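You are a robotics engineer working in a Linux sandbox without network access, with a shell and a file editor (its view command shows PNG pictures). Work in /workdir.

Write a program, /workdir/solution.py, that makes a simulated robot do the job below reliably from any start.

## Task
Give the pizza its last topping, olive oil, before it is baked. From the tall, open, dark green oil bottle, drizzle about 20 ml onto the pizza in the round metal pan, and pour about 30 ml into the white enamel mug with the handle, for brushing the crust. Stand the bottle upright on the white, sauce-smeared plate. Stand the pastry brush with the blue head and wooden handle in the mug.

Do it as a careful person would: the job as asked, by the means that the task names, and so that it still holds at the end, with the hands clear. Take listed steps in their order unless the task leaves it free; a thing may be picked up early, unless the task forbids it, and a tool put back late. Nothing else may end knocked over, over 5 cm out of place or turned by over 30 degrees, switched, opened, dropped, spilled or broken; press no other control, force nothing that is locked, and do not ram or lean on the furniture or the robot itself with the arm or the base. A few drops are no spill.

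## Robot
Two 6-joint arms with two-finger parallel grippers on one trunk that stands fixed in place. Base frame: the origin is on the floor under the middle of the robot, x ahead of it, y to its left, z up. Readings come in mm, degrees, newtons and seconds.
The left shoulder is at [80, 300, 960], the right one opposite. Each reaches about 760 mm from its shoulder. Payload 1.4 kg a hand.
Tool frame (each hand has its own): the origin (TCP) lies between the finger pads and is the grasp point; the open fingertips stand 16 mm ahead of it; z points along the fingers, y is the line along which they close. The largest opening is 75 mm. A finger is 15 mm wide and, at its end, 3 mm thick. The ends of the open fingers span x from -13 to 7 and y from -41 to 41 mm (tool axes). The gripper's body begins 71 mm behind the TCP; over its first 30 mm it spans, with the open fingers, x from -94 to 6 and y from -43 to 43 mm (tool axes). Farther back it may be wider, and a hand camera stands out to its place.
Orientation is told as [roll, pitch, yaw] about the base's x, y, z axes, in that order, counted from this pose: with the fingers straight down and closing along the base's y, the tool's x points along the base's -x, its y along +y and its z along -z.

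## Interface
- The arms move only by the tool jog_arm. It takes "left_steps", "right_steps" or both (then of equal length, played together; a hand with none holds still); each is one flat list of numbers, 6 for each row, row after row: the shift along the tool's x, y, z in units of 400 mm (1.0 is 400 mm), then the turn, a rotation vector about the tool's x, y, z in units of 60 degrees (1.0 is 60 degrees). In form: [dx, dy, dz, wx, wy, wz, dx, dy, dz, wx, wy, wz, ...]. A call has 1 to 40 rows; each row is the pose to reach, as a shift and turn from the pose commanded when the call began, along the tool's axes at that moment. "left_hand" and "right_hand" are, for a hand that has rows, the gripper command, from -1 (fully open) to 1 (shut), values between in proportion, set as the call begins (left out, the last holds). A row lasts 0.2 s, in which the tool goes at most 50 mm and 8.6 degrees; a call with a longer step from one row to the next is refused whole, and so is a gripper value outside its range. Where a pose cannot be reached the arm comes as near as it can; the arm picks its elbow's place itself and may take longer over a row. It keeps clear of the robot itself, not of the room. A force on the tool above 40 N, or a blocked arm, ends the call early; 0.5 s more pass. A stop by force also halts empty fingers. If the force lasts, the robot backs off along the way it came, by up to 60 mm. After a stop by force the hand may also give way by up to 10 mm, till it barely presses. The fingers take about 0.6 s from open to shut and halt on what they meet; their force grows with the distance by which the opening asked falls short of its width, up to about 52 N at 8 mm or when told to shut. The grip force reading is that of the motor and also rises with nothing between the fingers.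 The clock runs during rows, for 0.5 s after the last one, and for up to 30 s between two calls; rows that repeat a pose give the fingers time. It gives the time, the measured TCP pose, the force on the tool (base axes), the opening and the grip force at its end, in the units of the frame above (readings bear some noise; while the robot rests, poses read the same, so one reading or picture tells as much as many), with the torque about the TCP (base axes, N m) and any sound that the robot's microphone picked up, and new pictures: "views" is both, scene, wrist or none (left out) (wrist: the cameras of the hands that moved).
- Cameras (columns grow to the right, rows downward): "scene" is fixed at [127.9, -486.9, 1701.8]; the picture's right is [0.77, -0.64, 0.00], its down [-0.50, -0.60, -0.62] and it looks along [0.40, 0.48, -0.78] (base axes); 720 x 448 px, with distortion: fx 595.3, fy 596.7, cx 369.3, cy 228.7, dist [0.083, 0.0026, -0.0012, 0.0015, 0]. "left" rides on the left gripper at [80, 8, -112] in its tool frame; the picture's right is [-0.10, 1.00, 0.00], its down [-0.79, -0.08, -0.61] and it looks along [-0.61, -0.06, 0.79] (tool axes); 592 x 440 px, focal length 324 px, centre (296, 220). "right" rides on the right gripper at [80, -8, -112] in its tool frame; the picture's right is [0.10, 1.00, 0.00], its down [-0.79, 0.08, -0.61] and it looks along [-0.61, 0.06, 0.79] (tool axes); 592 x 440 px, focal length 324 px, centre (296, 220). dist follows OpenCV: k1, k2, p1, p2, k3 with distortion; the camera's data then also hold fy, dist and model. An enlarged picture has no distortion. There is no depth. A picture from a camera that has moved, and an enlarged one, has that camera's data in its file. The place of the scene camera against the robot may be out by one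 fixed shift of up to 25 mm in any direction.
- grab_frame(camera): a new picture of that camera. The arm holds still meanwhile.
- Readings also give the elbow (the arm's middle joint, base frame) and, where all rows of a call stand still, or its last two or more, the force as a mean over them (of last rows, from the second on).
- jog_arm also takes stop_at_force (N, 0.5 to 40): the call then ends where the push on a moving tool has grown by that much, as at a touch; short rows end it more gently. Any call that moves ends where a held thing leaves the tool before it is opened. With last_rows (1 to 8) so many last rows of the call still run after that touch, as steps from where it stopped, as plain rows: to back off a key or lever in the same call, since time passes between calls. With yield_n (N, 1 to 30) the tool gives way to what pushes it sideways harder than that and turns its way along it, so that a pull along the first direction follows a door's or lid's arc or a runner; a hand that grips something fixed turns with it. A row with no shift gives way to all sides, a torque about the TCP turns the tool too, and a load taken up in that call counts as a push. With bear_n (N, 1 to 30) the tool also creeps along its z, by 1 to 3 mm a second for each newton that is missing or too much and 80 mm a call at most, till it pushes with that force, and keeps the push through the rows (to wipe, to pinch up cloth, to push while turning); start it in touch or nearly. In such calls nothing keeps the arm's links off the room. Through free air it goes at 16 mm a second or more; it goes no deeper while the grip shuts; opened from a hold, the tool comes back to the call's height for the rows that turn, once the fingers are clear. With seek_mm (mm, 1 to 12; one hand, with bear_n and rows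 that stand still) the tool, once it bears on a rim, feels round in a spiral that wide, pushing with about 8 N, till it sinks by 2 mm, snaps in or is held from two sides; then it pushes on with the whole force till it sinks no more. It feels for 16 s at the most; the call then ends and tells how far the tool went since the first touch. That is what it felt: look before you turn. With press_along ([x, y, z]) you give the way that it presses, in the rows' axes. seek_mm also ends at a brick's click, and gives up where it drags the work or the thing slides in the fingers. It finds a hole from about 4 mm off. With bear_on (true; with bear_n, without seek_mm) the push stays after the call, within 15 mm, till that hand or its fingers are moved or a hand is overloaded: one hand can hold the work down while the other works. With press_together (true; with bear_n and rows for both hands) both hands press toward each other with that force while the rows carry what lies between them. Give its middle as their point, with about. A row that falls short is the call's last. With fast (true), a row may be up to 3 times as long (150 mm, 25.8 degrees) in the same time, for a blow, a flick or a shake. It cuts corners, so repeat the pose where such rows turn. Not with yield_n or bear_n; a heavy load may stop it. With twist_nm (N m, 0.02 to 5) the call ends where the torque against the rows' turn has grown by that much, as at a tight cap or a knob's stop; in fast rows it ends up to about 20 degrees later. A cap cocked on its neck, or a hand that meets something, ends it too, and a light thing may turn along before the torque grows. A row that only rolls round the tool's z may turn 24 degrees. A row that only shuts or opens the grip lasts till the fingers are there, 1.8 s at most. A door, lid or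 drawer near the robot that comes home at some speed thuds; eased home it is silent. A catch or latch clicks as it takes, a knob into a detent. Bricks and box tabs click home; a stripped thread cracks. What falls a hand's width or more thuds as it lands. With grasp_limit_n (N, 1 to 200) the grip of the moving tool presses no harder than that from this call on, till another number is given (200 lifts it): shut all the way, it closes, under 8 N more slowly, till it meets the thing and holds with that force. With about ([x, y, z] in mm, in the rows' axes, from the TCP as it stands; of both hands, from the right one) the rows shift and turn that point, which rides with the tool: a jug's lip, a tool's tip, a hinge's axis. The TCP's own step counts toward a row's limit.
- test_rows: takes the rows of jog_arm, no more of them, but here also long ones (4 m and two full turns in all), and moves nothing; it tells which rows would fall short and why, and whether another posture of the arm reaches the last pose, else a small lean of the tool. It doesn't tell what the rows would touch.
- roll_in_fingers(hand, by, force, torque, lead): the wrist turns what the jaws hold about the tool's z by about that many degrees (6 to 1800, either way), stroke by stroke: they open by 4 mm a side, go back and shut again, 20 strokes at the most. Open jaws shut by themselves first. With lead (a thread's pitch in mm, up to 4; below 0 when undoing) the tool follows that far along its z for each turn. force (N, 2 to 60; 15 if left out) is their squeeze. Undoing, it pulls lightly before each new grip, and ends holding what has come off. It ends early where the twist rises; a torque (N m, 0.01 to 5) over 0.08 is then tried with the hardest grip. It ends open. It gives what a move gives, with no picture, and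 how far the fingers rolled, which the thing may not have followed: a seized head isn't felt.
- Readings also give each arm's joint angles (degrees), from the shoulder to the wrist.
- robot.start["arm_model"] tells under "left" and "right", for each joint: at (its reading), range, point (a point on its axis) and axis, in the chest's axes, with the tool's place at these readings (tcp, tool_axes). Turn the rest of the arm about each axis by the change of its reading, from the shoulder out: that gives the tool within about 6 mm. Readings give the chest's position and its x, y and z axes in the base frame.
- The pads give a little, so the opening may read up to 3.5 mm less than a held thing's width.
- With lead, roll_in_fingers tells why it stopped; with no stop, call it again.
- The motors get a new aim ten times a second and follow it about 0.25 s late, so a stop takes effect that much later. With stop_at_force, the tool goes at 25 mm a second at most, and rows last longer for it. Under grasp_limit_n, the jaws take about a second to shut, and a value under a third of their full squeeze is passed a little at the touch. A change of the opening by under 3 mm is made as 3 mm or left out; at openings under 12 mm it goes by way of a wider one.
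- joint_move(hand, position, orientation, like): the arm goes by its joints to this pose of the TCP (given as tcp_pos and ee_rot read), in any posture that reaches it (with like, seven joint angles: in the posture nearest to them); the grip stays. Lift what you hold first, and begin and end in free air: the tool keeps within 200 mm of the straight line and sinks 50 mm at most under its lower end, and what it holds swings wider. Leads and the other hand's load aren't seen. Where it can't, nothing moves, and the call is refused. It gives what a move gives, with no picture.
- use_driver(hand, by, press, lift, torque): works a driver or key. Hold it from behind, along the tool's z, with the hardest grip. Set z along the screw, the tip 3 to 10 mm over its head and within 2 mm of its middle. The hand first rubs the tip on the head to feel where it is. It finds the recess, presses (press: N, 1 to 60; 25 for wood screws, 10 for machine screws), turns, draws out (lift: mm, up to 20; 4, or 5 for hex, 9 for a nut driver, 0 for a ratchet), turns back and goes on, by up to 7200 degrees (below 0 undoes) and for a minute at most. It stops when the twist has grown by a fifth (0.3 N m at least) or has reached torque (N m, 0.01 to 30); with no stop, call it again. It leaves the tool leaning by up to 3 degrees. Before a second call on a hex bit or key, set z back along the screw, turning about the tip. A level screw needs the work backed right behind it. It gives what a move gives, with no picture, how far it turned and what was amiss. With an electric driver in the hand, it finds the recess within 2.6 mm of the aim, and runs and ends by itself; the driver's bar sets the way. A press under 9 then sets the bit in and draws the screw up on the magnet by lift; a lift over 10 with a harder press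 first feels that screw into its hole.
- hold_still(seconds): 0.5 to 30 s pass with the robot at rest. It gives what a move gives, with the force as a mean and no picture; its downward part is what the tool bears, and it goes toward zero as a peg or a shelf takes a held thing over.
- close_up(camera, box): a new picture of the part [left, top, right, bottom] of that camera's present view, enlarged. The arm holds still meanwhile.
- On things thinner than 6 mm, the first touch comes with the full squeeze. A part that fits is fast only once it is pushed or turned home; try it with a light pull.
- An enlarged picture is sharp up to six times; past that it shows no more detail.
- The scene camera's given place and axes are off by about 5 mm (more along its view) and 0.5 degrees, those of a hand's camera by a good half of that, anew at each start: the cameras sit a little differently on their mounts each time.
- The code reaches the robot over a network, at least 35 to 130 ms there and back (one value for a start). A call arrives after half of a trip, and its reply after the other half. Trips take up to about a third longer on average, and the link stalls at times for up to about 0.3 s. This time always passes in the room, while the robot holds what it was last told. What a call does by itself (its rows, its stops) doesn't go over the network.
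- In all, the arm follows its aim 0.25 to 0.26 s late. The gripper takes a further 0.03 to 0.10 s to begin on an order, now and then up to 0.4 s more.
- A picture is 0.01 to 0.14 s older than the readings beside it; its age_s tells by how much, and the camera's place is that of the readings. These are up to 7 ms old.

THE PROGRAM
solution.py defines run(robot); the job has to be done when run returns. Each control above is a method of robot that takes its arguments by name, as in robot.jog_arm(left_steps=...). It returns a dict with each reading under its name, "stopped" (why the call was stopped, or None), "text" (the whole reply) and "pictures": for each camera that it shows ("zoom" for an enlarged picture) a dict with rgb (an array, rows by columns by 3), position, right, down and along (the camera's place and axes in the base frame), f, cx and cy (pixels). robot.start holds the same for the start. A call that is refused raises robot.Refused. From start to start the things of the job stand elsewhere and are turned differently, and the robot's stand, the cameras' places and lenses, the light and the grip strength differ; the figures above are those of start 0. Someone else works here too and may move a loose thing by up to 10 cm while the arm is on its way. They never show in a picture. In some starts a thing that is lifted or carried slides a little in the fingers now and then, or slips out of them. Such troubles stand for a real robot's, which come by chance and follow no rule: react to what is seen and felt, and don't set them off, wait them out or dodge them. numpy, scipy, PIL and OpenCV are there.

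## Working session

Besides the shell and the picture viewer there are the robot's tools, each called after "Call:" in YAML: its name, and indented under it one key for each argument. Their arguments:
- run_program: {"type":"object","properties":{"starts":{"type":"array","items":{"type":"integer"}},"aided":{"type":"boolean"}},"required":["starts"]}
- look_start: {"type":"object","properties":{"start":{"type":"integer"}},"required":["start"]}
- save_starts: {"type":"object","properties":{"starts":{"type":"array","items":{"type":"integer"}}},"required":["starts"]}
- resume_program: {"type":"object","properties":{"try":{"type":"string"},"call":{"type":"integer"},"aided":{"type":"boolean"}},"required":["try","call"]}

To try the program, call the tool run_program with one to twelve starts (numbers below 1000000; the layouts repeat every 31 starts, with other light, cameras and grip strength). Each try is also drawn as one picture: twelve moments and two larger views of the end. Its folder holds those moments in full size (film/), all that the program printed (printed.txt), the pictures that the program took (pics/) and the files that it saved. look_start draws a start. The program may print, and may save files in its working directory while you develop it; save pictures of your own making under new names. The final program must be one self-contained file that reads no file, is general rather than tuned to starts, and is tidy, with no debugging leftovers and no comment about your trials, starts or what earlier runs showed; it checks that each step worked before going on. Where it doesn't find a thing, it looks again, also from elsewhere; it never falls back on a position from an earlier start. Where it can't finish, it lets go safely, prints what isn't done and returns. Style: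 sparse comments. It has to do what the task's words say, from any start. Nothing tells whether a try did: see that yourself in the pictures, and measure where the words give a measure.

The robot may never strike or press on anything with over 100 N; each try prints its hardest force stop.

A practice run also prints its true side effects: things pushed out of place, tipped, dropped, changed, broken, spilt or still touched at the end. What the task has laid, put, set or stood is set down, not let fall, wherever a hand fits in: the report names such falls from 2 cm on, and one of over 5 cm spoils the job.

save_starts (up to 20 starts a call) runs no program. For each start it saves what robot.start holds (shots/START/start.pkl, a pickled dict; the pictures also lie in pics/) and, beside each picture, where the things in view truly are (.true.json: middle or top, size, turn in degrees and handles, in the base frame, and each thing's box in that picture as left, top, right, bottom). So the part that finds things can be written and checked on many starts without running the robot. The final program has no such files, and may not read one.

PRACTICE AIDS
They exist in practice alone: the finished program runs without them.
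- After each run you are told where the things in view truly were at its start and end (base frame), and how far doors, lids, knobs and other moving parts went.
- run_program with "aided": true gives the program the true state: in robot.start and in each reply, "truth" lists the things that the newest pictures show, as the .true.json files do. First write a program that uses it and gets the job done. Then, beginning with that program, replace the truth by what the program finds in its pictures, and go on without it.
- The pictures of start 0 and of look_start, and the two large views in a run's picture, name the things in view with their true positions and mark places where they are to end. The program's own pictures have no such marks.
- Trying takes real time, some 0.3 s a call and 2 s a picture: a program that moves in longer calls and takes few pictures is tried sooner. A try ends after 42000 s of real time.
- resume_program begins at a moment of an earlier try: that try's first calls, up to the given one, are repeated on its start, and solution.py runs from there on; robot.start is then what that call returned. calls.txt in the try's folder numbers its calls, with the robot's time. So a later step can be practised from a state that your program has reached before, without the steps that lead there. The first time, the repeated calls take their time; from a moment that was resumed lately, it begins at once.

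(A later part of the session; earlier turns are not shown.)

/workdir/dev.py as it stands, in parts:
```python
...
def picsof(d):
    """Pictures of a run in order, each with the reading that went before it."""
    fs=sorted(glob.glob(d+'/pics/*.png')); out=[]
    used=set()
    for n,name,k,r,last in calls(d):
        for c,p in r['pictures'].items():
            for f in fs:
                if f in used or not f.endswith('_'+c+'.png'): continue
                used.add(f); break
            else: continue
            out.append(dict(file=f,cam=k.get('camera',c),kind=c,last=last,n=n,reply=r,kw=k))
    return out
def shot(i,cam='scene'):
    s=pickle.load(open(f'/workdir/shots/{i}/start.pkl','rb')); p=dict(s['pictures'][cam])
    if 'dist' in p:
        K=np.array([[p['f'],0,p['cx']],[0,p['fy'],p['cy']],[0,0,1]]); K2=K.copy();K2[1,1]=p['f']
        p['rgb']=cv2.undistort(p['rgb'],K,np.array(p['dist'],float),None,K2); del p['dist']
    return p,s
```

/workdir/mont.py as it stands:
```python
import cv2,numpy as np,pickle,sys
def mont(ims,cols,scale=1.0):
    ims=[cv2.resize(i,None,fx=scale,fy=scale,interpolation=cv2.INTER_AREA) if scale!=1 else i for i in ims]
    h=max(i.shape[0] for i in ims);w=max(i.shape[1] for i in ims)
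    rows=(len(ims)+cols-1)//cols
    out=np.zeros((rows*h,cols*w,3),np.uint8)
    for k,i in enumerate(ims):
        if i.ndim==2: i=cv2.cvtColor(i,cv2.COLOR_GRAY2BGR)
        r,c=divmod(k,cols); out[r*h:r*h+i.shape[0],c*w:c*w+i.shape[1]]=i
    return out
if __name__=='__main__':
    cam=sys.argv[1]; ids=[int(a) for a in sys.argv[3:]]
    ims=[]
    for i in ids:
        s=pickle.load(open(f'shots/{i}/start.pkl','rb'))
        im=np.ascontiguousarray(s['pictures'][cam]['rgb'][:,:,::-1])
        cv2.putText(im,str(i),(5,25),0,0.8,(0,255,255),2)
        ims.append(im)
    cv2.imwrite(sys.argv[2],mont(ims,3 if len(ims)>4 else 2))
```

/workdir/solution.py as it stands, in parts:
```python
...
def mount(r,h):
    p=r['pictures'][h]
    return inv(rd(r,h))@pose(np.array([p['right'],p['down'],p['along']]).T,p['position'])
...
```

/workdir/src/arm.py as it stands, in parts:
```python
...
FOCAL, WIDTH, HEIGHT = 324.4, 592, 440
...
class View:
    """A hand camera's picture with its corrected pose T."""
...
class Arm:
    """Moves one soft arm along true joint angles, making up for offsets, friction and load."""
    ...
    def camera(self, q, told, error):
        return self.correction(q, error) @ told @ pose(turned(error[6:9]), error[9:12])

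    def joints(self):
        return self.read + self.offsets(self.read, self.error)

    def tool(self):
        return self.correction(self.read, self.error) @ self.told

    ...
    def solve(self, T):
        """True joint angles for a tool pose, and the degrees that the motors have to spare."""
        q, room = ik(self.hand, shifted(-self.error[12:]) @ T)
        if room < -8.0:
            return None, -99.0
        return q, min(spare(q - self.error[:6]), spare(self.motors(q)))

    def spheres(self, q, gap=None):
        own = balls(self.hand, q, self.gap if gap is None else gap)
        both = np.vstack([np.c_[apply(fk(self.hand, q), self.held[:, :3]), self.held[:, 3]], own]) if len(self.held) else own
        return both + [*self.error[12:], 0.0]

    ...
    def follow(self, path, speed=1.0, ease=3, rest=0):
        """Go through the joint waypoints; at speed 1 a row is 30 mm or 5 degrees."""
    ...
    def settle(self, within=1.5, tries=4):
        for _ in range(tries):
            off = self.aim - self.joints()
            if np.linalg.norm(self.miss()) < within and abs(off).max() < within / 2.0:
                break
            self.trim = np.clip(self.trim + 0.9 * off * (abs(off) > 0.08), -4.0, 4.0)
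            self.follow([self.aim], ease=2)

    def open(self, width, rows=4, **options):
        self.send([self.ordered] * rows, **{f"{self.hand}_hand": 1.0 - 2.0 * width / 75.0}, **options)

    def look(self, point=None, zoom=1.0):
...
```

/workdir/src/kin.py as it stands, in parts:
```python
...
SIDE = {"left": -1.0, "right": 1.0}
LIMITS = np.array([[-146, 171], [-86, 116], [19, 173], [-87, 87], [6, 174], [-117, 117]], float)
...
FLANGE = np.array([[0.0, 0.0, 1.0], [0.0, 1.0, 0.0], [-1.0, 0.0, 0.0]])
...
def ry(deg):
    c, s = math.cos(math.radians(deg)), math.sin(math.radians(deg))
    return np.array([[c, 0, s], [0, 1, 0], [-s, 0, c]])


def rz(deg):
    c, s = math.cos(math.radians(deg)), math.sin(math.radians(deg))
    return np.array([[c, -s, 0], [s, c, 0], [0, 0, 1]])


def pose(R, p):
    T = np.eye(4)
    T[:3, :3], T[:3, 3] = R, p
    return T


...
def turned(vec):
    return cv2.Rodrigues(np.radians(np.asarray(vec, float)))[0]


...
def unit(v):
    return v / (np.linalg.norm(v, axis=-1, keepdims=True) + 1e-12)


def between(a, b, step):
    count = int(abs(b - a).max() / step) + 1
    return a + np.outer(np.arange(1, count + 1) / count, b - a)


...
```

```bash
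cd /workdir; cat > src/calib.py <<'E'


def features(view):
    sift = cv2.SIFT_create(2500, contrastThreshold=0.015, enable_precise_upscale=True)
    points, codes = sift.detectAndCompute(cv2.cvtColor(view.rgb, cv2.COLOR_RGB2GRAY), view.free.astype(np.uint8))
    if len(points) < 20:
        return None
    rays = np.c_[(np.array([p.pt for p in points]) - view.centre) / view.f, np.ones(len(points))]
    return unit(rays), np.sqrt(codes / codes.sum(1, keepdims=True))


def epipolar(Ti, Tj, A, B):
    """Angular miss of matched rays and its derivative by the turn and shift of both cameras."""
    a, b, base = A @ Ti[:3, :3].T, B @ Tj[:3, :3].T, Tj[:3, 3] - Ti[:3, 3]
    u, v = np.cross(b, base), np.cross(base, a)
    size = np.sqrt((u * u + v * v).sum(1))[:, None]
    normal = np.cross(a, b) / size
    miss = normal @ base
    normal -= np.outer(miss, base) / (base @ base)
    return miss, np.c_[np.cross(a, u) / size, -normal, np.cross(b, v) / size, normal]


def matches(views):
    found, pairs = [features(view) for view in views], []
    for i, j in itertools.combinations([k for k, f in enumerate(found) if f], 2):
        alike = found[i][1] @ found[j][1].T
        rows, best, back = np.arange(len(alike)), alike.argmax(1), alike.argmax(0)
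        first = alike[rows, best]
        alike[rows, best] = -1.0
        good = (1.0 - first < 0.64 * (1.0 - alike.max(1))) & (back[best] == rows)
        A, B = found[i][0][good], found[j][0][best[good]]
        near = abs(epipolar(views[i].T, views[j].T, A, B)[0]) < 0.14
        A, B = A[near], B[near]
        if len(A) < 15:
            continue
        _, agree = cv2.findEssentialMat(A[:, :2] / A[:, 2:], B[:, :2] / B[:, 2:], np.eye(3), cv2.RANSAC, 0.999, 1 / FOCAL)
        if agree is not None and agree.sum() >= max(14, 0.4 * len(A)):
            pairs.append((i, j, A[agree.ravel() > 0], B[agree.ravel() > 0]))
    return pairs


def calibrate(arms, views, pairs):
    """Fit both arms' errors so that the matched rays meet; gives the median miss in pixels."""
    count = 6 * len(views)
    prior = np.repeat([0.5, 3.0, 0.3, 2.5, 4.0], 3) * np.r_[np.ones(12), 2.5, 1.0, 0.75]
    prior = np.r_[np.tile(np.repeat([math.radians(0.15), 1.0], 3), len(views)), prior, prior]
    x = np.zeros(len(prior))
    for scale in (30, 15, 8, 4, 2, 1, 1, 0.6, 0.6, 0.6, 0.6, 0.6):
        spread = np.eye(count, len(x))
        for i, view in enumerate(views):
            first, own = count + 15 * arms.index(view.arm), x[6 * i:6 * i + 6]
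            view.arm.error = x[first:first + 15].copy()
            T = view.arm.camera(view.q, view.told, view.arm.error)
            for k, step in enumerate(np.eye(15) * 0.01):
                U = view.arm.camera(view.q, view.told, view.arm.error + step)
                D = U[:3, :3] @ T[:3, :3].T
                spread[6 * i:6 * i + 6, first + k] = np.r_[(D - D.T)[[2, 0, 1], [1, 2, 0]] / 2, U[:3, 3] - T[:3, 3]] / 0.01
            view.T = pose(turned(np.degrees(own[:3])) @ T[:3, :3], T[:3, 3] + own[3:])
        H, g, misses = np.zeros((count, count)), np.zeros(count), []
        for i, j, A, B in pairs:
            miss, J = (FOCAL / scale * part for part in epipolar(views[i].T, views[j].T, A, B))
            weight, both = 1.0 / (1.0 + miss**2), np.r_[6 * i:6 * i + 6, 6 * j:6 * j + 6]
            H[np.ix_(both, both)] += J.T @ (J * weight[:, None])
            g[both] += J.T @ (weight * miss)
            misses.append(abs(miss) * scale)
        x -= np.linalg.solve(spread.T @ H @ spread + np.diag(prior**-2.0), spread.T @ g + x / prior**2)
    return float(np.median(np.concatenate(misses)))


def crossings(views, pairs):
    """The points where well-spread matched rays meet."""
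    points = []
    for i, j, A, B in pairs:
        Ti, Tj = views[i].T, views[j].T
        a, b, base = A @ Ti[:3, :3].T, B @ Tj[:3, :3].T, Tj[:3, 3] - Ti[:3, 3]
        ab = (a * b).sum(1)
        depth = (a @ base - ab * (b @ base)) / (1.0 - ab**2 + 1e-9)
        points.append((Ti[:3, 3] + depth[:, None] * a)[ab < 0.985])
    return np.vstack(points)
E
cat > src/plan.py <<'E'


REST = np.array([-35.0, 0.0, 85.0, 75.0, 90.0, 0.0])
SURVEY = np.array([[-50, 5, 75, 80, 75, -75], [-30, -10, 90, 80, 70, -70], [-5, 25, 55, 80, 50, -60],
                   [15, 25, 55, 80, 50, -90], [40, -20, 95, 75, 100, -10], [50, -10, 90, 75, 115, 50],
                   [45, -15, 95, 80, 110, 65], [10, -15, 95, 80, 115, 65], REST], float)
STAND, STAND_HALF = np.array([30.0, 0.0, 600.0]), np.array([135.0, 445.0, 285.0])


def gaps(spheres, others):
    return np.linalg.norm(spheres[:, None, :3] - others[:, :3], axis=2) - spheres[:, 3:] - others[:, 3]


class Space:
    """What an arm keeps clear of: a floor, upright posts (x, y, radius, top) and spheres."""

    def __init__(self, arm, floor, posts=(), spheres=(), gap=None):
        self.arm, self.floor, self.gap = arm, floor, gap
        self.posts, self.others = np.reshape(posts, (-1, 4)), np.reshape(spheres, (-1, 4))

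    def room(self, q):
        s = self.arm.spheres(q, self.gap)
        p, r = s[:, :3], s[:, 3]
        stand = np.linalg.norm(np.maximum(abs(p[:-3] - STAND) - STAND_HALF, 0.0), axis=1) - r[:-3]
        room = min((p[:, 2] - r).min() - self.floor, stand.min(), (np.hypot(p[:, 0] + 50.0, p[:, 1]) - r).min() - 40.0,
                   gaps(s[:-10], s[-4:]).min() + 10.0)
        if len(self.posts):
            aside = np.linalg.norm(p[:, None, :2] - self.posts[:, :2], axis=2) - self.posts[:, 2]
            room = min(room, (np.hypot(np.maximum(aside, 0.0), np.maximum(p[:, 2:] - self.posts[:, 3], 0.0)) - r[:, None]).min())
        return min(room, gaps(s, self.others).min() - 10.0) if len(self.others) else room

    def route(self, start, goal, margin=25.0, allowed=lambda q: True):
        """Joint waypoints from start to goal, found by two growing trees, or None."""
        ends = [(q, self.room(q) - 3.0) for q in (start, goal)]

        def fine(q):
            need = min(margin, *(room + 0.5 * abs(q - end).max() for end, room in ends))
            return self.room(q) > need and allowed(q)

        clear = lambda a, b: all(fine(q) for q in between(a, b, 3.0))
        if clear(start, goal):
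            return [goal]
        random, trees = np.random.default_rng(0), ([[start]], [[goal]])
        low, high = (LIMITS + self.arm.error[:6, None] + [3.0, -3.0]).T
        for n in range(1500):
            target = start + (goal - start) * random.uniform() + random.normal(0.0, 12.0 + 0.04 * n, 6)
            target, reached = np.clip(target, low, high), []
            for tree in trees:
                branch = min(tree, key=lambda nodes: abs(nodes[-1] - target).max())
                steps = between(branch[-1], target, 3.0)
                free = list(itertools.takewhile(fine, steps))
                if len(free) == len(steps):
                    reached.append(branch + [target])
                if len(free) > 2:
                    tree.append(branch + [free[-1]])
            if len(reached) == 2:
                nodes, path = reached[0] + reached[1][-2::-1], []
                while len(nodes) > 1:
                    far = next((k for k in range(len(nodes) - 1, 1, -1) if clear(nodes[0], nodes[k])), 1)
                    nodes = nodes[far:]
                    path.append(nodes[0])
                return path
        return None


def rise(arm, height):
    """Go straight up, leaning the fingers forward only where the wrist needs it."""
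    T, path = arm.tool(), []
    across, lean = rz(SIDE[arm.hand] * arm.aim[0])[:, 1], 0.0
    for z in np.arange(T[2, 3] + 15.0, height + 15.0, 15.0):
        for lean in np.arange(lean, 60.0, 2.0):
            q, room = arm.solve(pose(turned(-lean * across) @ T[:3, :3], [*T[:2, 3], z]))
            if room > 0.0:
                path.append(q)
                break
    if path:
        arm.follow(path)
E
cat > src/dbg.py <<'E'


import pickle, time as _time
np.set_printoptions(precision=1, suppress=True, linewidth=170)
REC = {'views': [], 'notes': []}
LOGF = open('log.txt', 'w')
def log(*a):
    print(*a, file=LOGF); LOGF.flush()
def note(tag, **k):
    REC['notes'].append((tag, len(REC['views']), k))
_look = Arm.look
def _traced(self, *a, **k):
    import sys
    v = _look(self, *a, **k)
    v.n = len(REC['views']); f = sys._getframe(1); names = []
    while f and len(names) < 4:
        names.append(f.f_code.co_name); f = f.f_back
    REC['views'].append(dict(v=v, by=names, clock=self.clock, truth=REC.get('truth')))
    return v
Arm.look = _traced
class Spy:
    def __init__(s, robot): s.r = robot; s.start = robot.start; s.Refused = robot.Refused; s.n = 0; REC['truth0'] = REC['truth'] = robot.start.get('truth'); REC['calls'] = []
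    def __getattr__(s, n):
        f = getattr(s.r, n)
        def g(**k):
            r = f(**k); s.n += 1
            if r.get('truth'): REC['truth'] = r['truth']
            REC['calls'].append((n, k, {a: b for a, b in r.items() if a != 'pictures'}))
            return r
        return g
def dump(arms):
    out = dict(REC); out['views'] = []
    for e in REC['views']:
        v = e['v']
        out['views'].append(dict(hand=v.arm.hand, q=v.q, told=v.told, T=v.T, f=v.f, centre=v.centre, by=e['by'], clock=e['clock'], truth=e['truth'], sig=v.rgb[::97, ::89].copy()))
    out['error'] = {a.hand: a.error for a in arms}; out['mount'] = {a.hand: a.mount for a in arms}
    pickle.dump(out, open('rec.pkl', 'wb'))
E
cat > src/x4.py <<'E'


def aimed(arm, eye, at, row=100.0):
    d = np.subtract(at, eye)
    down = math.degrees(math.atan2(-d[2], math.hypot(d[0], d[1])) - math.atan((HEIGHT / 2 - row) / FOCAL))
    R = rz(math.degrees(math.atan2(d[1], d[0]))) @ ry(down + 37.7) @ FLANGE
    return pose(R, eye - R @ arm.mount[:3, 3])

def run(robot):
    robot = Spy(robot); arms = [Arm(robot, h) for h in SIDE]
    try:
        t = _time.time()
        for a in arms: rise(a, 1085.0)
        for a in sorted(arms, key=lambda a: -abs(a.told[1, 3])): a.follow([REST])
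        views = []
        for a in arms:
            for q in SURVEY:
                a.follow([q], rest=1); log(a.hand, a.joints() - a.aim, a.miss()); views.append(a.look())
        log('real', _time.time() - t, 'sim', a.clock)
        pairs = matches(views); e = calibrate(arms, views, pairs)
        P = crossings(views, pairs)
        log('cal', e, len(pairs), sum(len(p[2]) for p in pairs), np.median(P[:, 2]), arms[0].error, arms[1].error, _time.time() - t)
        for a in arms: a.aim = a.joints()
    finally:
        dump(arms)
E
cat > mk.sh <<'E'
#!/bin/bash
cd /workdir/src; cat "$@" > ../solution.py; python -c "import ast;ast.parse(open('/workdir/solution.py').read())"; wc -l ../solution.py
E
chmod +x mk.sh; ./mk.sh kin.py arm.py calib.py plan.py dbg.py x4.py
```

```text
542 ../solution.py
```

Call:
run_program:
  starts: [9,26,24]

```text
start 9: the program ran to its end; ended at 67 s after 40 calls; force stops 0; side effects: none; picture: runs/009_start9/film.png
truly, at the start (base frame, mm): olive oil bottle middle [385.0, -208.0, 884.0], turned 157.0 degrees; pizza pan middle [641.0, 57.0, 763.0], turned 90.0 degrees; enamel mug middle [375.0, 62.0, 780.0], turned -17.0 degrees; side plate middle [613.0, -258.0, 750.0], turned -95.0 degrees; pastry brush middle [541.0, 353.0, 746.0], turned 170.0 degrees; mug top [361.0, 66.0, 744.0], turned -17.0 degrees; onion sliver middle [584.0, -82.0, 758.0], turned 91.0 degrees; red pepper strip middle [583.0, -70.0, 756.0], turned 90.0 degrees; onion sliver middle [517.0, -49.0, 767.0], turned 90.0 degrees; onion sliver middle [553.0, -56.0, 758.0], turned 89.0 degrees; rolling pin middle [700.0, -460.0, 761.0], turned 180.0 degrees; red pepper strip middle [615.0, -64.0, 756.0], turned 90.0 degrees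; red pepper strip middle [554.0, -36.0, 756.0], turned 90.0 degrees; onion sliver middle [610.0, -46.0, 757.0], turned 87.0 degrees; garlic slice middle [597.0, -43.0, 755.0], turned 90.0 degrees; onion sliver middle [583.0, -36.0, 758.0], turned 89.0 degrees
truly, at the end (base frame, mm): olive oil bottle middle [385.0, -208.0, 884.0], turned 157.0 degrees; pizza pan middle [641.0, 57.0, 763.0], turned 90.0 degrees; enamel mug middle [375.0, 62.0, 780.0], turned -17.0 degrees; side plate middle [613.0, -258.0, 750.0], turned -95.0 degrees; pastry brush middle [541.0, 353.0, 746.0], turned 170.0 degrees; large glass bowl middle [390.0, 580.0, 779.0], turned 90.0 degrees; green pepper strip middle [355.0, 772.0, 776.0], turned 91.0 degrees; green pepper strip middle [386.0, 784.0, 784.0], turned 90.0 degrees; green pepper strip middle [364.0, 784.0, 778.0], turned 90.0 degrees; red pepper strip middle [378.0, 796.0, 787.0], turned 89.0 degrees; small glass bowl middle [610.0, 560.0, 764.0], turned 90.0 degrees; red pepper strip middle [373.0, 788.0, 762.0], turned 90.0 degrees; green pepper strip middle [367.0, 810.0, 783.0], turned 89.0 degrees; green pepper strip middle [407.0, 787.0, 772.0], turned 89.0 degrees; green pepper strip middle [373.0, 798.0, 778.0], turned 89.0 degrees; red pepper strip middle [378.0, 799.0, 770.0], turned 91.0 degrees

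start 26: the program ran to its end; ended at 65 s after 40 calls; force stops 0; side effects: none; picture: runs/009_start26/film.png
truly, at the start (base frame, mm): olive oil bottle middle [507.0, 62.0, 884.0], turned 116.0 degrees; pizza pan middle [449.0, 458.0, 763.0], turned 135.0 degrees; enamel mug middle [382.0, 118.0, 780.0], turned -62.0 degrees; side plate middle [727.0, 245.0, 750.0], turned 64.0 degrees; pastry brush middle [258.0, 585.0, 746.0], turned -129.0 degrees; garlic slice middle [308.0, 394.0, 755.0], turned 135.0 degrees; red pepper strip middle [329.0, 389.0, 756.0], turned 135.0 degrees; garlic slice middle [298.0, 447.0, 755.0], turned 135.0 degrees; red pepper strip middle [317.0, 443.0, 756.0], turned 135.0 degrees; green pepper strip middle [350.0, 400.0, 759.0], turned 135.0 degrees; green pepper strip middle [305.0, 467.0, 761.0], turned 135.0 degrees; green pepper strip middle [358.0, 352.0, 757.0], turned 135.0 degrees; red pepper strip middle [339.0, 427.0, 756.0], turned 135.0 degrees; green pepper strip middle [356.0, 416.0, 756.0], turned 135.0 degrees; green pepper strip middle [381.0, 414.0, 760.0], turned 135.0 degrees; green pepper strip middle [354.0, 460.0, 758.0], turned 135.0 degrees
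truly, at the end (base frame, mm): olive oil bottle middle [507.0, 62.0, 884.0], turned 116.0 degrees; pizza pan middle [449.0, 458.0, 763.0], turned 135.0 degrees; enamel mug middle [382.0, 118.0, 780.0], turned -62.0 degrees; side plate middle [727.0, 245.0, 750.0], turned 64.0 degrees; pastry brush middle [258.0, 585.0, 746.0], turned -129.0 degrees; green pepper strip middle [305.0, 467.0, 761.0], turned 135.0 degrees; red pepper strip middle [317.0, 443.0, 756.0], turned 135.0 degrees; green pepper strip middle [354.0, 460.0, 758.0], turned 135.0 degrees; red pepper strip middle [329.0, 512.0, 757.0], turned 135.0 degrees; onion sliver middle [331.0, 535.0, 756.0], turned 135.0 degrees; green pepper strip middle [381.0, 505.0, 759.0], turned 135.0 degrees; green pepper strip middle [350.0, 400.0, 759.0], turned 135.0 degrees; green pepper strip middle [356.0, 416.0, 756.0], turned 135.0 degrees; green pepper strip middle [381.0, 414.0, 760.0], turned 135.0 degrees; garlic slice middle [308.0, 394.0, 755.0], turned 135.0 degrees; red pepper strip middle [337.0, 558.0, 757.0], turned 135.0 degrees

start 24: the program ran to its end; ended at 66 s after 40 calls; force stops 0; side effects: none; picture: runs/009_start24/film.png
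truly, at the start (base frame, mm): olive oil bottle middle [308.0, -178.0, 884.0], turned 102.0 degrees; pizza pan middle [641.0, 107.0, 763.0], turned 90.0 degrees; enamel mug middle [338.0, 185.0, 780.0], turned 63.0 degrees; side plate middle [553.0, -238.0, 750.0], turned 161.0 degrees; pastry brush middle [505.0, 421.0, 746.0], turned 78.0 degrees; mug top [331.0, 172.0, 744.0], turned 63.0 degrees; rolling pin middle [700.0, -410.0, 761.0], turned 180.0 degrees; onion sliver middle [517.0, 1.0, 767.0], turned 90.0 degrees; garlic slice middle [496.0, 161.0, 755.0], turned 90.0 degrees; red pepper strip middle [583.0, -20.0, 756.0], turned 90.0 degrees; red pepper strip middle [507.0, 142.0, 756.0], turned 90.0 degrees; green pepper strip middle [503.0, 96.0, 757.0], turned 90.0 degrees; red pepper strip middle [554.0, 14.0, 756.0], turned 90.0 degrees; green pepper strip middle [530.0, 136.0, 759.0], turned 90.0 degrees; red pepper strip middle [537.0, 189.0, 756.0], turned 90.0 degrees; red pepper strip middle [542.0, 163.0, 756.0], turned 90.0 degrees
truly, at the end (base frame, mm): olive oil bottle middle [308.0, -178.0, 884.0], turned 102.0 degrees; pizza pan middle [641.0, 107.0, 763.0], turned 90.0 degrees; enamel mug middle [338.0, 185.0, 780.0], turned 63.0 degrees; side plate middle [553.0, -238.0, 750.0], turned 161.0 degrees; pastry brush middle [505.0, 421.0, 746.0], turned 78.0 degrees; large glass bowl middle [390.0, 630.0, 779.0], turned 90.0 degrees
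```

```bash
cd /workdir; ls runs; cat runs/*_start9/log.txt; tail -qn2 runs/*_start2[46]/log.txt
```

```text
003_start0
004_start0
004_start1
004_start19
004_start3
005_start0
006_start0
007_start0
008_start0
008_start1
008_start19
009_start24
009_start26
009_start9
left [ 0.1  0.2 -0.3  0.3 -0.   0.2] [-0.4  0.4  0.8]
left [-0.2 -0.5  0.5  0.6 -0.2 -0.1] [3.9 2.3 1.6]
left [-0.2 -0.2  0.2  0.4  0.1  0.2] [ 2.2 -1.3  0.3]
left [ 0.   0.5  0.1  0.2 -0.4  0.4] [0.5 1.1 4.4]
left [-0.3 -0.5  0.5 -0.2 -0.1 -0.1] [ 0.8 -1.6 -0.1]
left [ 0.   0.2 -0.1 -0.4 -0.1 -0.1] [-1.3  1.9 -0.3]
left [-0.2 -0.2  0.1 -0.  -0.4 -0.6] [ 0.6 -0.7  0.1]
left [ 0.2 -0.5  0.6  0.6  0.1  0.3] [ 5.  -0.2  1.8]
left [ 0.1  0.2 -0.2 -0.2 -0.1  0.2] [-2.5 -0.  -0.1]
right [ 0.2  0.5 -0.5  0.3  0.1  0.1] [-1.4 -0.1  1.3]
right [-0.3  0.4 -0.3  0.4 -0.3 -0.2] [0.5 0.6 0.4]
right [-0.2  0.1 -0.3  0.7 -0.1  0. ] [1.6 0.8 0.5]
right [-0.2  0.4 -0.1  0.4 -0.4 -0.4] [0.1 0.  2.6]
right [-0.2 -0.2 -0.  -0.3 -0.  -0.1] [-1.   0.5 -1.4]
right [ 0.   0.3 -0.  -0.5  0.1 -0.1] [-1.9 -1.9  0.2]
right [ 0.  -0.3  0.3  0.1 -0.2  0.1] [1.6 1.3 0.7]
right [-0.1 -0.4  0.3  0.9  0.1  0.3] [5.2 1.4 1.1]
right [-0.1  0.5 -0.7  0.3 -0.3 -0.3] [-1.7  1.1 -0.5]
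real 62.836625814437866 sim 66.6
cal 0.20445033502105983 34 1357 748.4669000265749 [-0.4  0.4  0.2  2.1 -0.5  3.4 -0.2 -0.  -0.1  0.4 -1.6  0.   4.5  0.3 -0.7] [-0.2  0.  -0.1 -1.1 -2.5  0.8  0.1  0.   0.   0.  -0.  -1.  -4.5 -0.3  0.7] 68.45633029937744
real 60.490827560424805 sim 65.5
cal 0.19805896338020879 35 1703 748.2747155437205 [ 0.   0.8  0.1  3.1  0.7 -3.  -0.1 -0.2  0.  -3.1  1.3 -1.4  2.8 -0.5 -0.7] [ 0.1  0.  -0.1  1.5 -0.6  3.6 -0.1 -0.1 -0.1  2.7 -1.  -2.8 -2.8  0.5  0.7] 69.32633996009827
real 58.0360689163208 sim 65.4
cal 0.18022860454338197 54 1769 735.1287452486322 [ 0.2  0.2  0.2 -0.3  1.4  2.2 -0.2 -0.   0.  -1.1 -1.4 -0.7 -2.1 -1.5 -1.7] [ 0.2  0.2 -0.1  1.8  1.2  3.3  0.  -0.2 -0.1 -0.2 -0.1 -4.3  2.1  1.5  1.7] 66.5255446434021
```

```bash
cd /workdir; cat > off.py <<'E'
"""Offline access to recorded tries."""
import sys,glob,pickle,json,os,types,time
import numpy as np,cv2
from mont import mont
np.set_printoptions(precision=1,suppress=True,linewidth=170)
def build(*names):
    m=types.ModuleType('sol'); src=''.join(open(f'/workdir/src/{n}.py').read() for n in names if os.path.exists(f'/workdir/src/{n}.py'))
    open('/tmp/sol_off.py','w').write(src); exec(compile(src,'/tmp/sol_off.py','exec'),m.__dict__); return m
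S=build('kin','arm','calib','plan','find','oil','job')
def truth(i):
    th={}
    for c in ('left','right','scene'):
        for t in json.load(open(f'/workdir/shots/{i%31}/pics/000_{c}.true.json'))['things']: th[t['name']]=t
    return th
class FakeRobot:
    def __init__(s,i=0): s.start=pickle.load(open(f'/workdir/shots/{i}/start.pkl','rb'))
    class Refused(Exception): pass
def arms_of(rec=None,i=0):
    r=FakeRobot(i); A=[S.Arm(r,h) for h in S.SIDE]
    if rec:
        for a in A: a.error=rec['error'][a.hand].copy(); a.mount=rec['mount'][a.hand]
    return A
def load(d,sel=None):
    if not os.path.isdir(d): d=sorted(glob.glob(f'/workdir/runs/*_start{d}'))[-1]
    rec=pickle.load(open(d+'/rec.pkl','rb')); A=arms_of(rec)
    fs=[f for f in sorted(glob.glob(d+'/pics/*.png')) if not os.path.basename(f).startswith('000_')]
    assert len(fs)>=len(rec['views']),(len(fs),len(rec['views']))
    V=[]
    for k,(e,f) in enumerate(zip(rec['views'],fs)):
        if sel and not sel(k,e): V.append(None); continue
        rgb=np.ascontiguousarray(cv2.imread(f)[:,:,::-1]); assert (rgb[::97,::89]==e['sig']).all(),f
        a=A[e['hand']=='right']; T=e['told']; a.read=e['q']
        v=S.View(a,dict(rgb=rgb,f=e['f'],cx=e['centre'][0]+.5,cy=e['centre'][1]+.5,right=T[:3,0],down=T[:3,1],along=T[:3,2],position=T[:3,3]))
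        v.T=e['T']; v.file=f; v.by=e['by']; v.n=k; v.clock=e['clock']; v.truth=e['truth']; V.append(v)
    rec['dir']=d; rec['start']=int(d.split('start')[-1])
    return rec,A,V
def bgr(v): return np.ascontiguousarray(v.rgb[:,:,::-1])
def dots(im,uv,col=(0,0,255),s=1,r=1):
    for u in np.reshape(uv,(-1,2)):
        if np.isfinite(u).all() and abs(u).max()<5e3: cv2.circle(im,(int(round(((u[0]+.5)*s-.5)*8)),int(round(((u[1]+.5)*s-.5)*8))),int(r*8),col,-1,cv2.LINE_AA,3)
    return im
def label(im,t): cv2.putText(im,str(t),(5,18),0,0.55,(0,255,255),1); return im
def show(ims,cols=3,scale=1,name='a'): cv2.imwrite(f'/workdir/v/{name}.png',mont(ims,cols,scale))
def mugc(t):
    a=np.radians(t['yaw']); return np.array(t['centre'][:2])-16*np.array([np.cos(a),np.sin(a)])
E
python - <<'E'
from off import *
rec,A,V=load('9')
P=S.matches(V); print([(i,j,len(a)) for i,j,a,b in P])
show([label(bgr(v),v.n) for v in V],5,.62)
E
```

```text
[(0, 1, 57), (0, 6, 14), (0, 7, 24), (0, 8, 50), (1, 2, 19), (1, 4, 22), (1, 7, 14), (1, 8, 63), (2, 3, 73), (2, 4, 21), (4, 5, 68), (4, 6, 59), (4, 7, 19), (5, 6, 209), (5, 7, 42), (5, 14, 17), (5, 15, 15), (6, 7, 42), (6, 8, 14), (6, 14, 20), (6, 15, 21), (7, 8, 58), (7, 13, 20), (8, 13, 28), (9, 10, 28), (9, 17, 17), (10, 13, 20), (10, 17, 22), (11, 12, 30), (13, 14, 45), (13, 15, 42), (14, 15, 136), (16, 17, 16)]
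```

View /workdir/v/a.png

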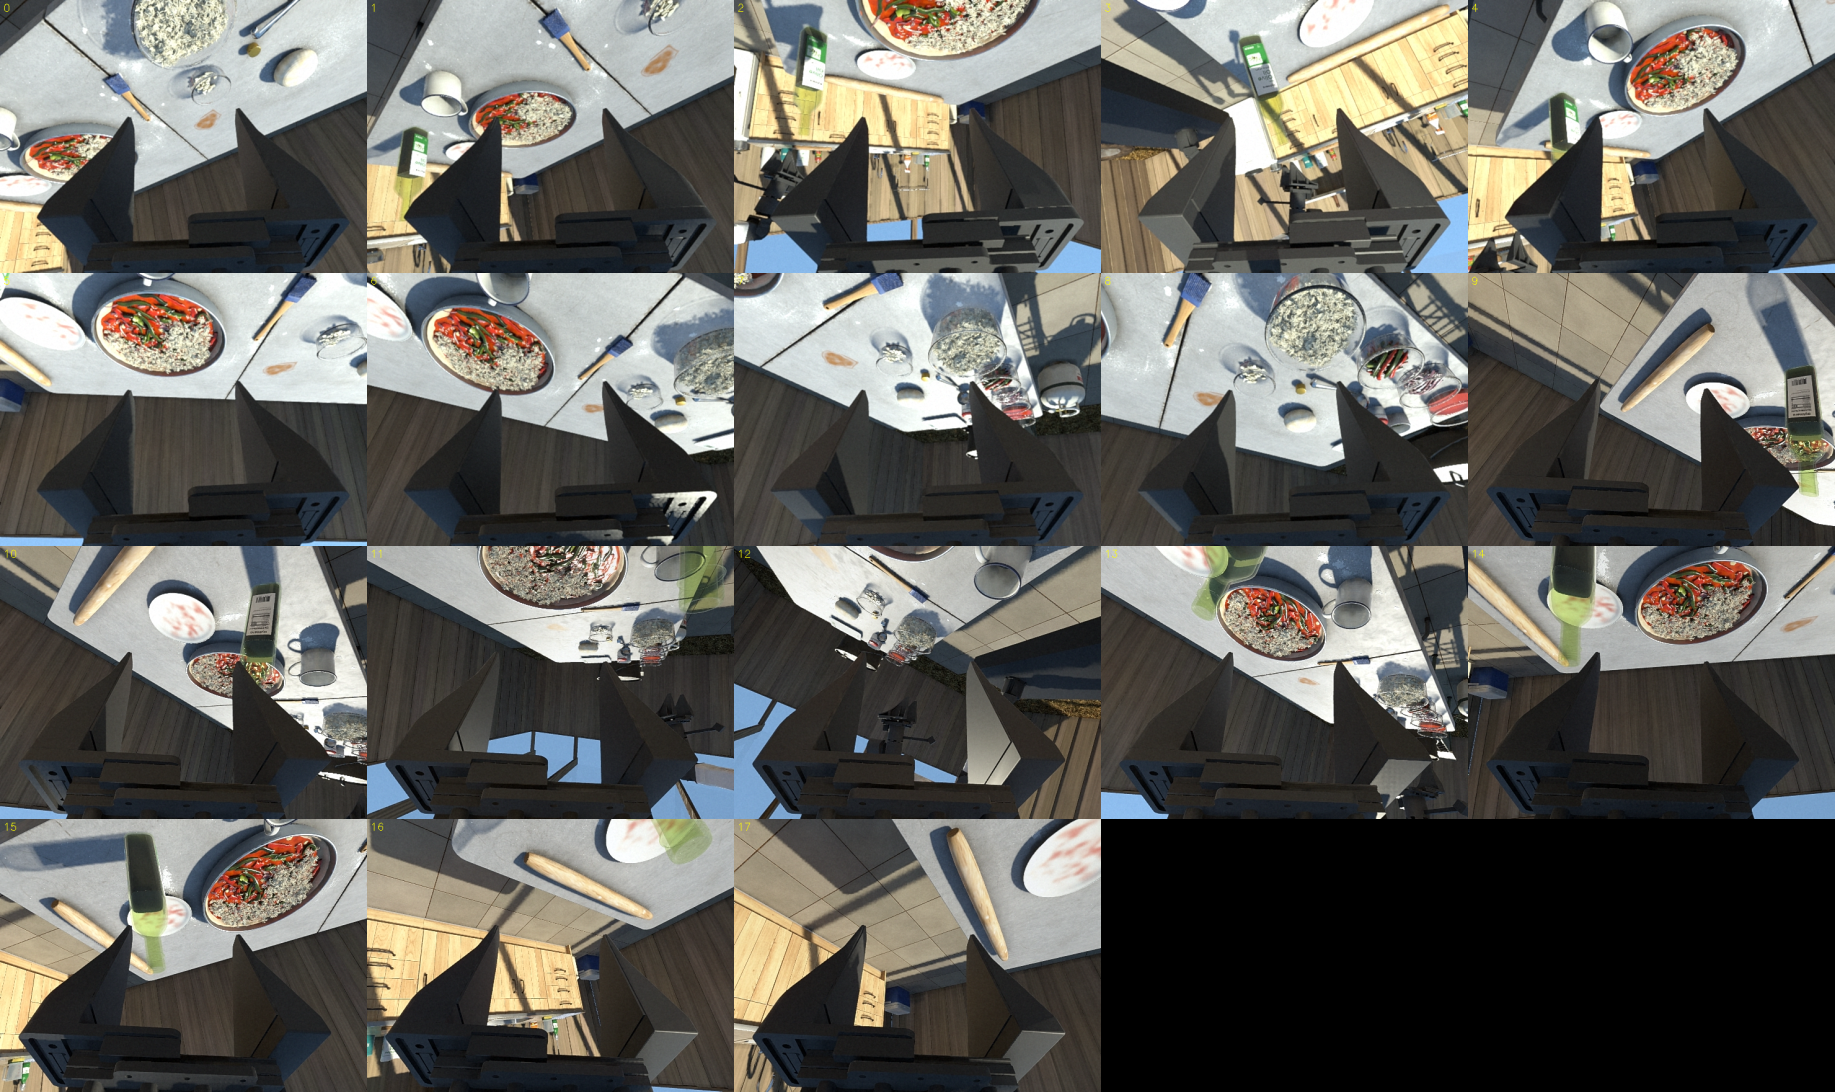

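```bash
cd /workdir; python - <<'E'
s=open('src/calib.py').read()
a=s.index('def features'); b=s.index('def epipolar')
s=s[:a]+'''def features(view):
    """Rays and descriptors, taken from the picture and from its top-down rectification."""
    sift = cv2.SIFT_create(2000, contrastThreshold=0.012, enable_precise_upscale=True)
    grey = cv2.cvtColor(view.rgb, cv2.COLOR_RGB2GRAY)
    plain = np.array([[1, 0, -view.centre[0]], [0, 1, -view.centre[1]], [0, 0, view.f]])
    flat = view.T[:3, :3].T @ [[1, 0, -520], [0, -1, 520], [0, 0, -280]]
    rays, codes = [], []
    for to_ray, size in ((plain, grey.shape), (flat, (1040, 1040))):
        ray = np.dstack([*np.mgrid[:size[0], :size[1]][::-1], np.ones(size)]) @ to_ray.T
        uv = (ray[..., :2] / np.maximum(ray[..., 2:], 1.0) * view.f + view.centre).astype(np.float32)
        free = cv2.erode(cv2.remap(view.free, uv, None, cv2.INTER_NEAREST), np.ones((7, 7))) * (ray[..., 2] > 1.0)
        x, y, w, h = cv2.boundingRect(free.astype(np.uint8))
        if min(w, h) < 50:
            continue
        image = cv2.remap(grey, uv[y:y + h, x:x + w], None, cv2.INTER_CUBIC, borderMode=cv2.BORDER_REPLICATE)
        points, found = sift.detectAndCompute(image, free[y:y + h, x:x + w].astype(np.uint8))
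        if len(points) >= 20:
            rays.append(unit(np.array([[p.pt[0] + x, p.pt[1] + y, 1.0] for p in points]) @ to_ray.T))
            codes.append(np.sqrt(found / found.sum(1, keepdims=True)))
    return list(zip(rays, codes))


'''+s[b:]
a=s.index('def matches'); b=s.index('def calibrate')
s=s[:a]+'''def matches(views):
    found, pairs = [features(view) for view in views], []
    for i, j in itertools.combinations(range(len(views)), 2):
        rays = [np.zeros((0, 6))]
        for (A, a), (B, b) in zip(found[i], found[j]):
            alike = a @ b.T
            rows, best, back = np.arange(len(a)), alike.argmax(1), alike.argmax(0)
            first = alike[rows, best]
            alike[rows, best] = -1.0
            rays.append(np.c_[A, B[best]][(1.0 - first < 0.64 * (1.0 - alike.max(1))) & (back[best] == rows)])
        A, B = np.hsplit(np.unique(np.vstack(rays), axis=0), 2)
        near = abs(epipolar(views[i].T, views[j].T, A, B)[0]) < 0.14
        A, B = A[near], B[near]
        if len(A) < 15:
            continue
        _, agree = cv2.findEssentialMat(A[:, :2] / A[:, 2:], B[:, :2] / B[:, 2:], np.eye(3), cv2.RANSAC, 0.999, 1 / FOCAL)
        if agree is not None and agree.sum() >= max(14, 0.4 * len(A)):
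            pairs.append((i, j, A[agree.ravel() > 0], B[agree.ravel() > 0]))
    return pairs


'''+s[b:]
open('src/calib.py','w').write(s)
s=open('src/x4.py').read()
s=s.replace('''        for a in arms: a.aim = a.joints()
''','''        for a in arms: a.aim = a.joints()
        th = {t['name']: t for t in REC['truth0'] + [t for e in REC['calls'] for t in e[2].get('truth', [])]}
        g = lambda n: th[n]['centre'][:2]
        posts = [[*g('olive oil bottle'), 55, 1035], [*g('enamel mug'), 70, 822], [*g('pizza pan'), 190, 788]]
        rng = np.random.default_rng(0)
        for a, b in (arms, arms[::-1]):
            sp = Space(a, 815, posts, b.spheres(b.aim))
            for name, z, els, dist, zoom, n in (('olive oil bottle', 885, (0, 35), (300, 420), 1.0, 4), ('enamel mug', 790, (25, 80), (230, 380), 2.5, 2), ('side plate', 750, (15, 70), (230, 450), 1.8, 2), ('pastry brush', 745, (25, 85), (230, 380), 1.8, 3)):
                at = np.array([*g(name), z]); used = []
                for it in range(6000):
                    d = rz(rng.uniform(-180, 180)) @ ry(-rng.uniform(*els)) @ [1, 0, 0]
                    if any(d @ u > .92 for u in used): continue
                    q, room = a.solve(aimed(a, at + d * rng.uniform(*dist), at, 140 if zoom == 1 else 90))
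                    if room < 3 or abs(q[4] - 90) > 72 or sp.room(q) < 30: continue
                    path = sp.route(a.aim, q)
                    if not path: continue
                    a.follow(path, rest=1); m0 = a.miss(); a.settle(); log(name, m0, a.miss(), a.aim - a.joints())
                    note('shot', name=name)
                    if zoom == 1:
                        for dz in (-75, 75): a.look(at + [0, 0, dz], 2.2)
                    else: a.look(at, zoom)
                    used.append(d)
                    if len(used) >= n: break
            a.follow(sp.route(a.aim, REST))
''')
open('src/x4.py','w').write(s)
E
python - <<'E'
from off import *
for st in ('9','24'):
    rec,A,V=load(st); t=time.time()
    for a in A: a.error[:]=0
    for v in V: v.T=v.arm.camera(v.q,v.told,v.arm.error)
    P=S.matches(V); print(len(P),sum(len(p[2]) for p in P),time.time()-t); e=S.calibrate(A,V,P); print(e,A[0].error,A[1].error,rec['error'],time.time()-t)
    X=S.crossings(V,P); print(np.histogram(X[:,2],np.arange(720,790,3))[0])
E
./mk.sh kin.py arm.py calib.py plan.py dbg.py x4.py
```

```text
54 3402 11.223705768585205
0.16721913675315123 [-0.5  0.3  0.2  2.3 -0.4  3.3 -0.2 -0.  -0.   0.2 -0.5 -0.4  4.8  1.7 -1.2] [-0.3  0.1 -0.1 -1.3 -2.6  0.7  0.2  0.1  0.1 -0.7  0.4  0.2 -4.8 -1.7  1.2] {'left': array([-0.4,  0.4,  0.2,  2.1, -0.5,  3.4, -0.2, -0. , -0.1,  0.4, -1.6,  0. ,  4.5,  0.3, -0.7]), 'right': array([-0.2,  0. , -0.1, -1.1, -2.5,  0.8,  0.1,  0. ,  0. ,  0. , -0. , -1. , -4.5, -0.3,  0.7])} 12.021628856658936
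[  3   4  18 126 164 151 121 101  94  73 107 155 180 105  70  43  48  27  26  12  12  11   3]
64 4224 13.798245429992676
0.17974384414844985 [ 0.3  0.8  0.1  3.2  0.7 -3.  -0.  -0.1  0.1 -3.3  2.4 -2.1  1.4  1.5  1.2] [ 0.3 -0.1 -0.   1.5 -0.4  3.9  0.1 -0.  -0.   1.7 -1.1 -4.3 -1.4 -1.5 -1.2] {'left': array([ 0. ,  0.8,  0.1,  3.1,  0.7, -3. , -0.1, -0.2,  0. , -3.1,  1.3, -1.4,  2.8, -0.5, -0.7]), 'right': array([ 0.1,  0. , -0.1,  1.5, -0.6,  3.6, -0.1, -0.1, -0.1,  2.7, -1. , -2.8, -2.8,  0.5,  0.7])} 14.57400393486023
[  2   5  12  55 205 315 266 161 125 160 202 184 115  68  52  55  19  26  16  10   6   2   0]
580 ../solution.py
```

Call:
run_program:
  starts: [0,1,19]
  aided: true

```text
start 0: the program ran to its end; ended at 227 s after 128 calls; force stops 0; side effects: none; picture: runs/010_start0/film.png
truly, at the start (base frame, mm): olive oil bottle middle [521.0, -288.0, 884.0], turned -53.0 degrees; pizza pan middle [691.0, 57.0, 763.0], turned 90.0 degrees; enamel mug middle [405.0, -54.0, 780.0], turned -98.0 degrees; side plate middle [682.0, -250.0, 750.0], turned -179.0 degrees; pastry brush middle [547.0, 371.0, 746.0], turned -113.0 degrees; mug top [407.0, -39.0, 744.0], turned -98.0 degrees; large glass bowl middle [440.0, 580.0, 779.0], turned 90.0 degrees; garlic slice middle [546.0, 111.0, 755.0], turned 90.0 degrees; green pepper strip middle [596.0, 165.0, 761.0], turned 90.0 degrees; red pepper strip middle [587.0, 139.0, 756.0], turned 90.0 degrees; red pepper strip middle [557.0, 92.0, 756.0], turned 90.0 degrees; green pepper strip middle [580.0, 86.0, 759.0], turned 90.0 degrees; green pepper strip middle [553.0, 46.0, 757.0], turned 90.0 degrees
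truly, at the end (base frame, mm): olive oil bottle middle [521.0, -288.0, 884.0], turned -53.0 degrees; pizza pan middle [691.0, 57.0, 763.0], turned 90.0 degrees; enamel mug middle [405.0, -54.0, 780.0], turned -98.0 degrees; side plate middle [682.0, -250.0, 750.0], turned -179.0 degrees; pastry brush middle [547.0, 371.0, 746.0], turned -113.0 degrees; large glass bowl middle [440.0, 580.0, 779.0], turned 90.0 degrees; green pepper strip middle [405.0, 772.0, 776.0], turned 91.0 degrees; green pepper strip middle [436.0, 784.0, 784.0], turned 90.0 degrees; green pepper strip middle [414.0, 784.0, 778.0], turned 90.0 degrees

start 1: the program ran to its end; ended at 210 s after 122 calls; force stops 0; side effects: none; picture: runs/010_start1/film.png
truly, at the start (base frame, mm): olive oil bottle middle [457.0, -52.0, 884.0], turned 106.0 degrees; pizza pan middle [741.0, 107.0, 763.0], turned 90.0 degrees; enamel mug middle [470.0, 81.0, 780.0], turned -162.0 degrees; side plate middle [710.0, -215.0, 750.0], turned 98.0 degrees; pastry brush middle [607.0, 471.0, 746.0], turned 161.0 degrees; onion sliver middle [617.0, 1.0, 767.0], turned 90.0 degrees; garlic slice middle [596.0, 161.0, 755.0], turned 90.0 degrees; red pepper strip middle [607.0, 142.0, 756.0], turned 90.0 degrees; onion sliver middle [653.0, -6.0, 758.0], turned 89.0 degrees; green pepper strip middle [603.0, 96.0, 757.0], turned 90.0 degrees; red pepper strip middle [683.0, -20.0, 756.0], turned 90.0 degrees; red pepper strip middle [637.0, 189.0, 756.0], turned 90.0 degrees; red pepper strip middle [654.0, 14.0, 756.0], turned 90.0 degrees; green pepper strip middle [630.0, 136.0, 759.0], turned 90.0 degrees; green pepper strip middle [646.0, 215.0, 761.0], turned 90.0 degrees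; rolling pin middle [800.0, -410.0, 761.0], turned 180.0 degrees
truly, at the end (base frame, mm): olive oil bottle middle [457.0, -52.0, 884.0], turned 106.0 degrees; pizza pan middle [741.0, 107.0, 763.0], turned 90.0 degrees; enamel mug middle [470.0, 81.0, 780.0], turned -162.0 degrees; side plate middle [710.0, -215.0, 750.0], turned 98.0 degrees; pastry brush middle [607.0, 471.0, 746.0], turned 161.0 degrees; large glass bowl middle [490.0, 630.0, 779.0], turned 90.0 degrees

start 19: the program ran to its end; ended at 194 s after 116 calls; force stops 0; side effects: none; picture: runs/010_start19/film.png
truly, at the start (base frame, mm): olive oil bottle middle [489.0, -184.0, 884.0], turned -11.0 degrees; pizza pan middle [691.0, 57.0, 763.0], turned 90.0 degrees; enamel mug middle [380.0, 61.0, 780.0], turned -119.0 degrees; side plate middle [663.0, -269.0, 750.0], turned 103.0 degrees; pastry brush middle [602.0, 355.0, 746.0], turned -165.0 degrees; mug top [387.0, 74.0, 744.0], turned -119.0 degrees; red pepper strip middle [557.0, 93.0, 756.0], turned 90.0 degrees; green pepper strip middle [553.0, 46.0, 757.0], turned 90.0 degrees; red pepper strip middle [587.0, 140.0, 756.0], turned 90.0 degrees; green pepper strip middle [580.0, 86.0, 759.0], turned 90.0 degrees; green pepper strip middle [596.0, 165.0, 761.0], turned 90.0 degrees; red pepper strip middle [592.0, 113.0, 756.0], turned 90.0 degrees; green pepper strip middle [596.0, 92.0, 756.0], turned 90.0 degrees; green pepper strip middle [566.0, 3.0, 757.0], turned 90.0 degrees; onion sliver middle [576.0, 18.0, 755.0], turned 90.0 degrees; red pepper strip middle [589.0, 44.0, 757.0], turned 90.0 degrees
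truly, at the end (base frame, mm): olive oil bottle middle [489.0, -184.0, 884.0], turned -11.0 degrees; pizza pan middle [691.0, 57.0, 763.0], turned 90.0 degrees; enamel mug middle [380.0, 61.0, 780.0], turned -119.0 degrees; side plate middle [663.0, -269.0, 750.0], turned 103.0 degrees; pastry brush middle [602.0, 355.0, 746.0], turned -165.0 degrees; large glass bowl middle [440.0, 580.0, 779.0], turned 90.0 degrees; green pepper strip middle [404.0, 772.0, 776.0], turned 91.0 degrees; green pepper strip middle [436.0, 784.0, 784.0], turned 90.0 degrees; green pepper strip middle [413.0, 785.0, 778.0], turned 90.0 degrees; red pepper strip middle [428.0, 796.0, 787.0], turned 89.0 degrees; red pepper strip middle [422.0, 788.0, 762.0], turned 90.0 degrees; green pepper strip middle [417.0, 810.0, 783.0], turned 89.0 degrees
```

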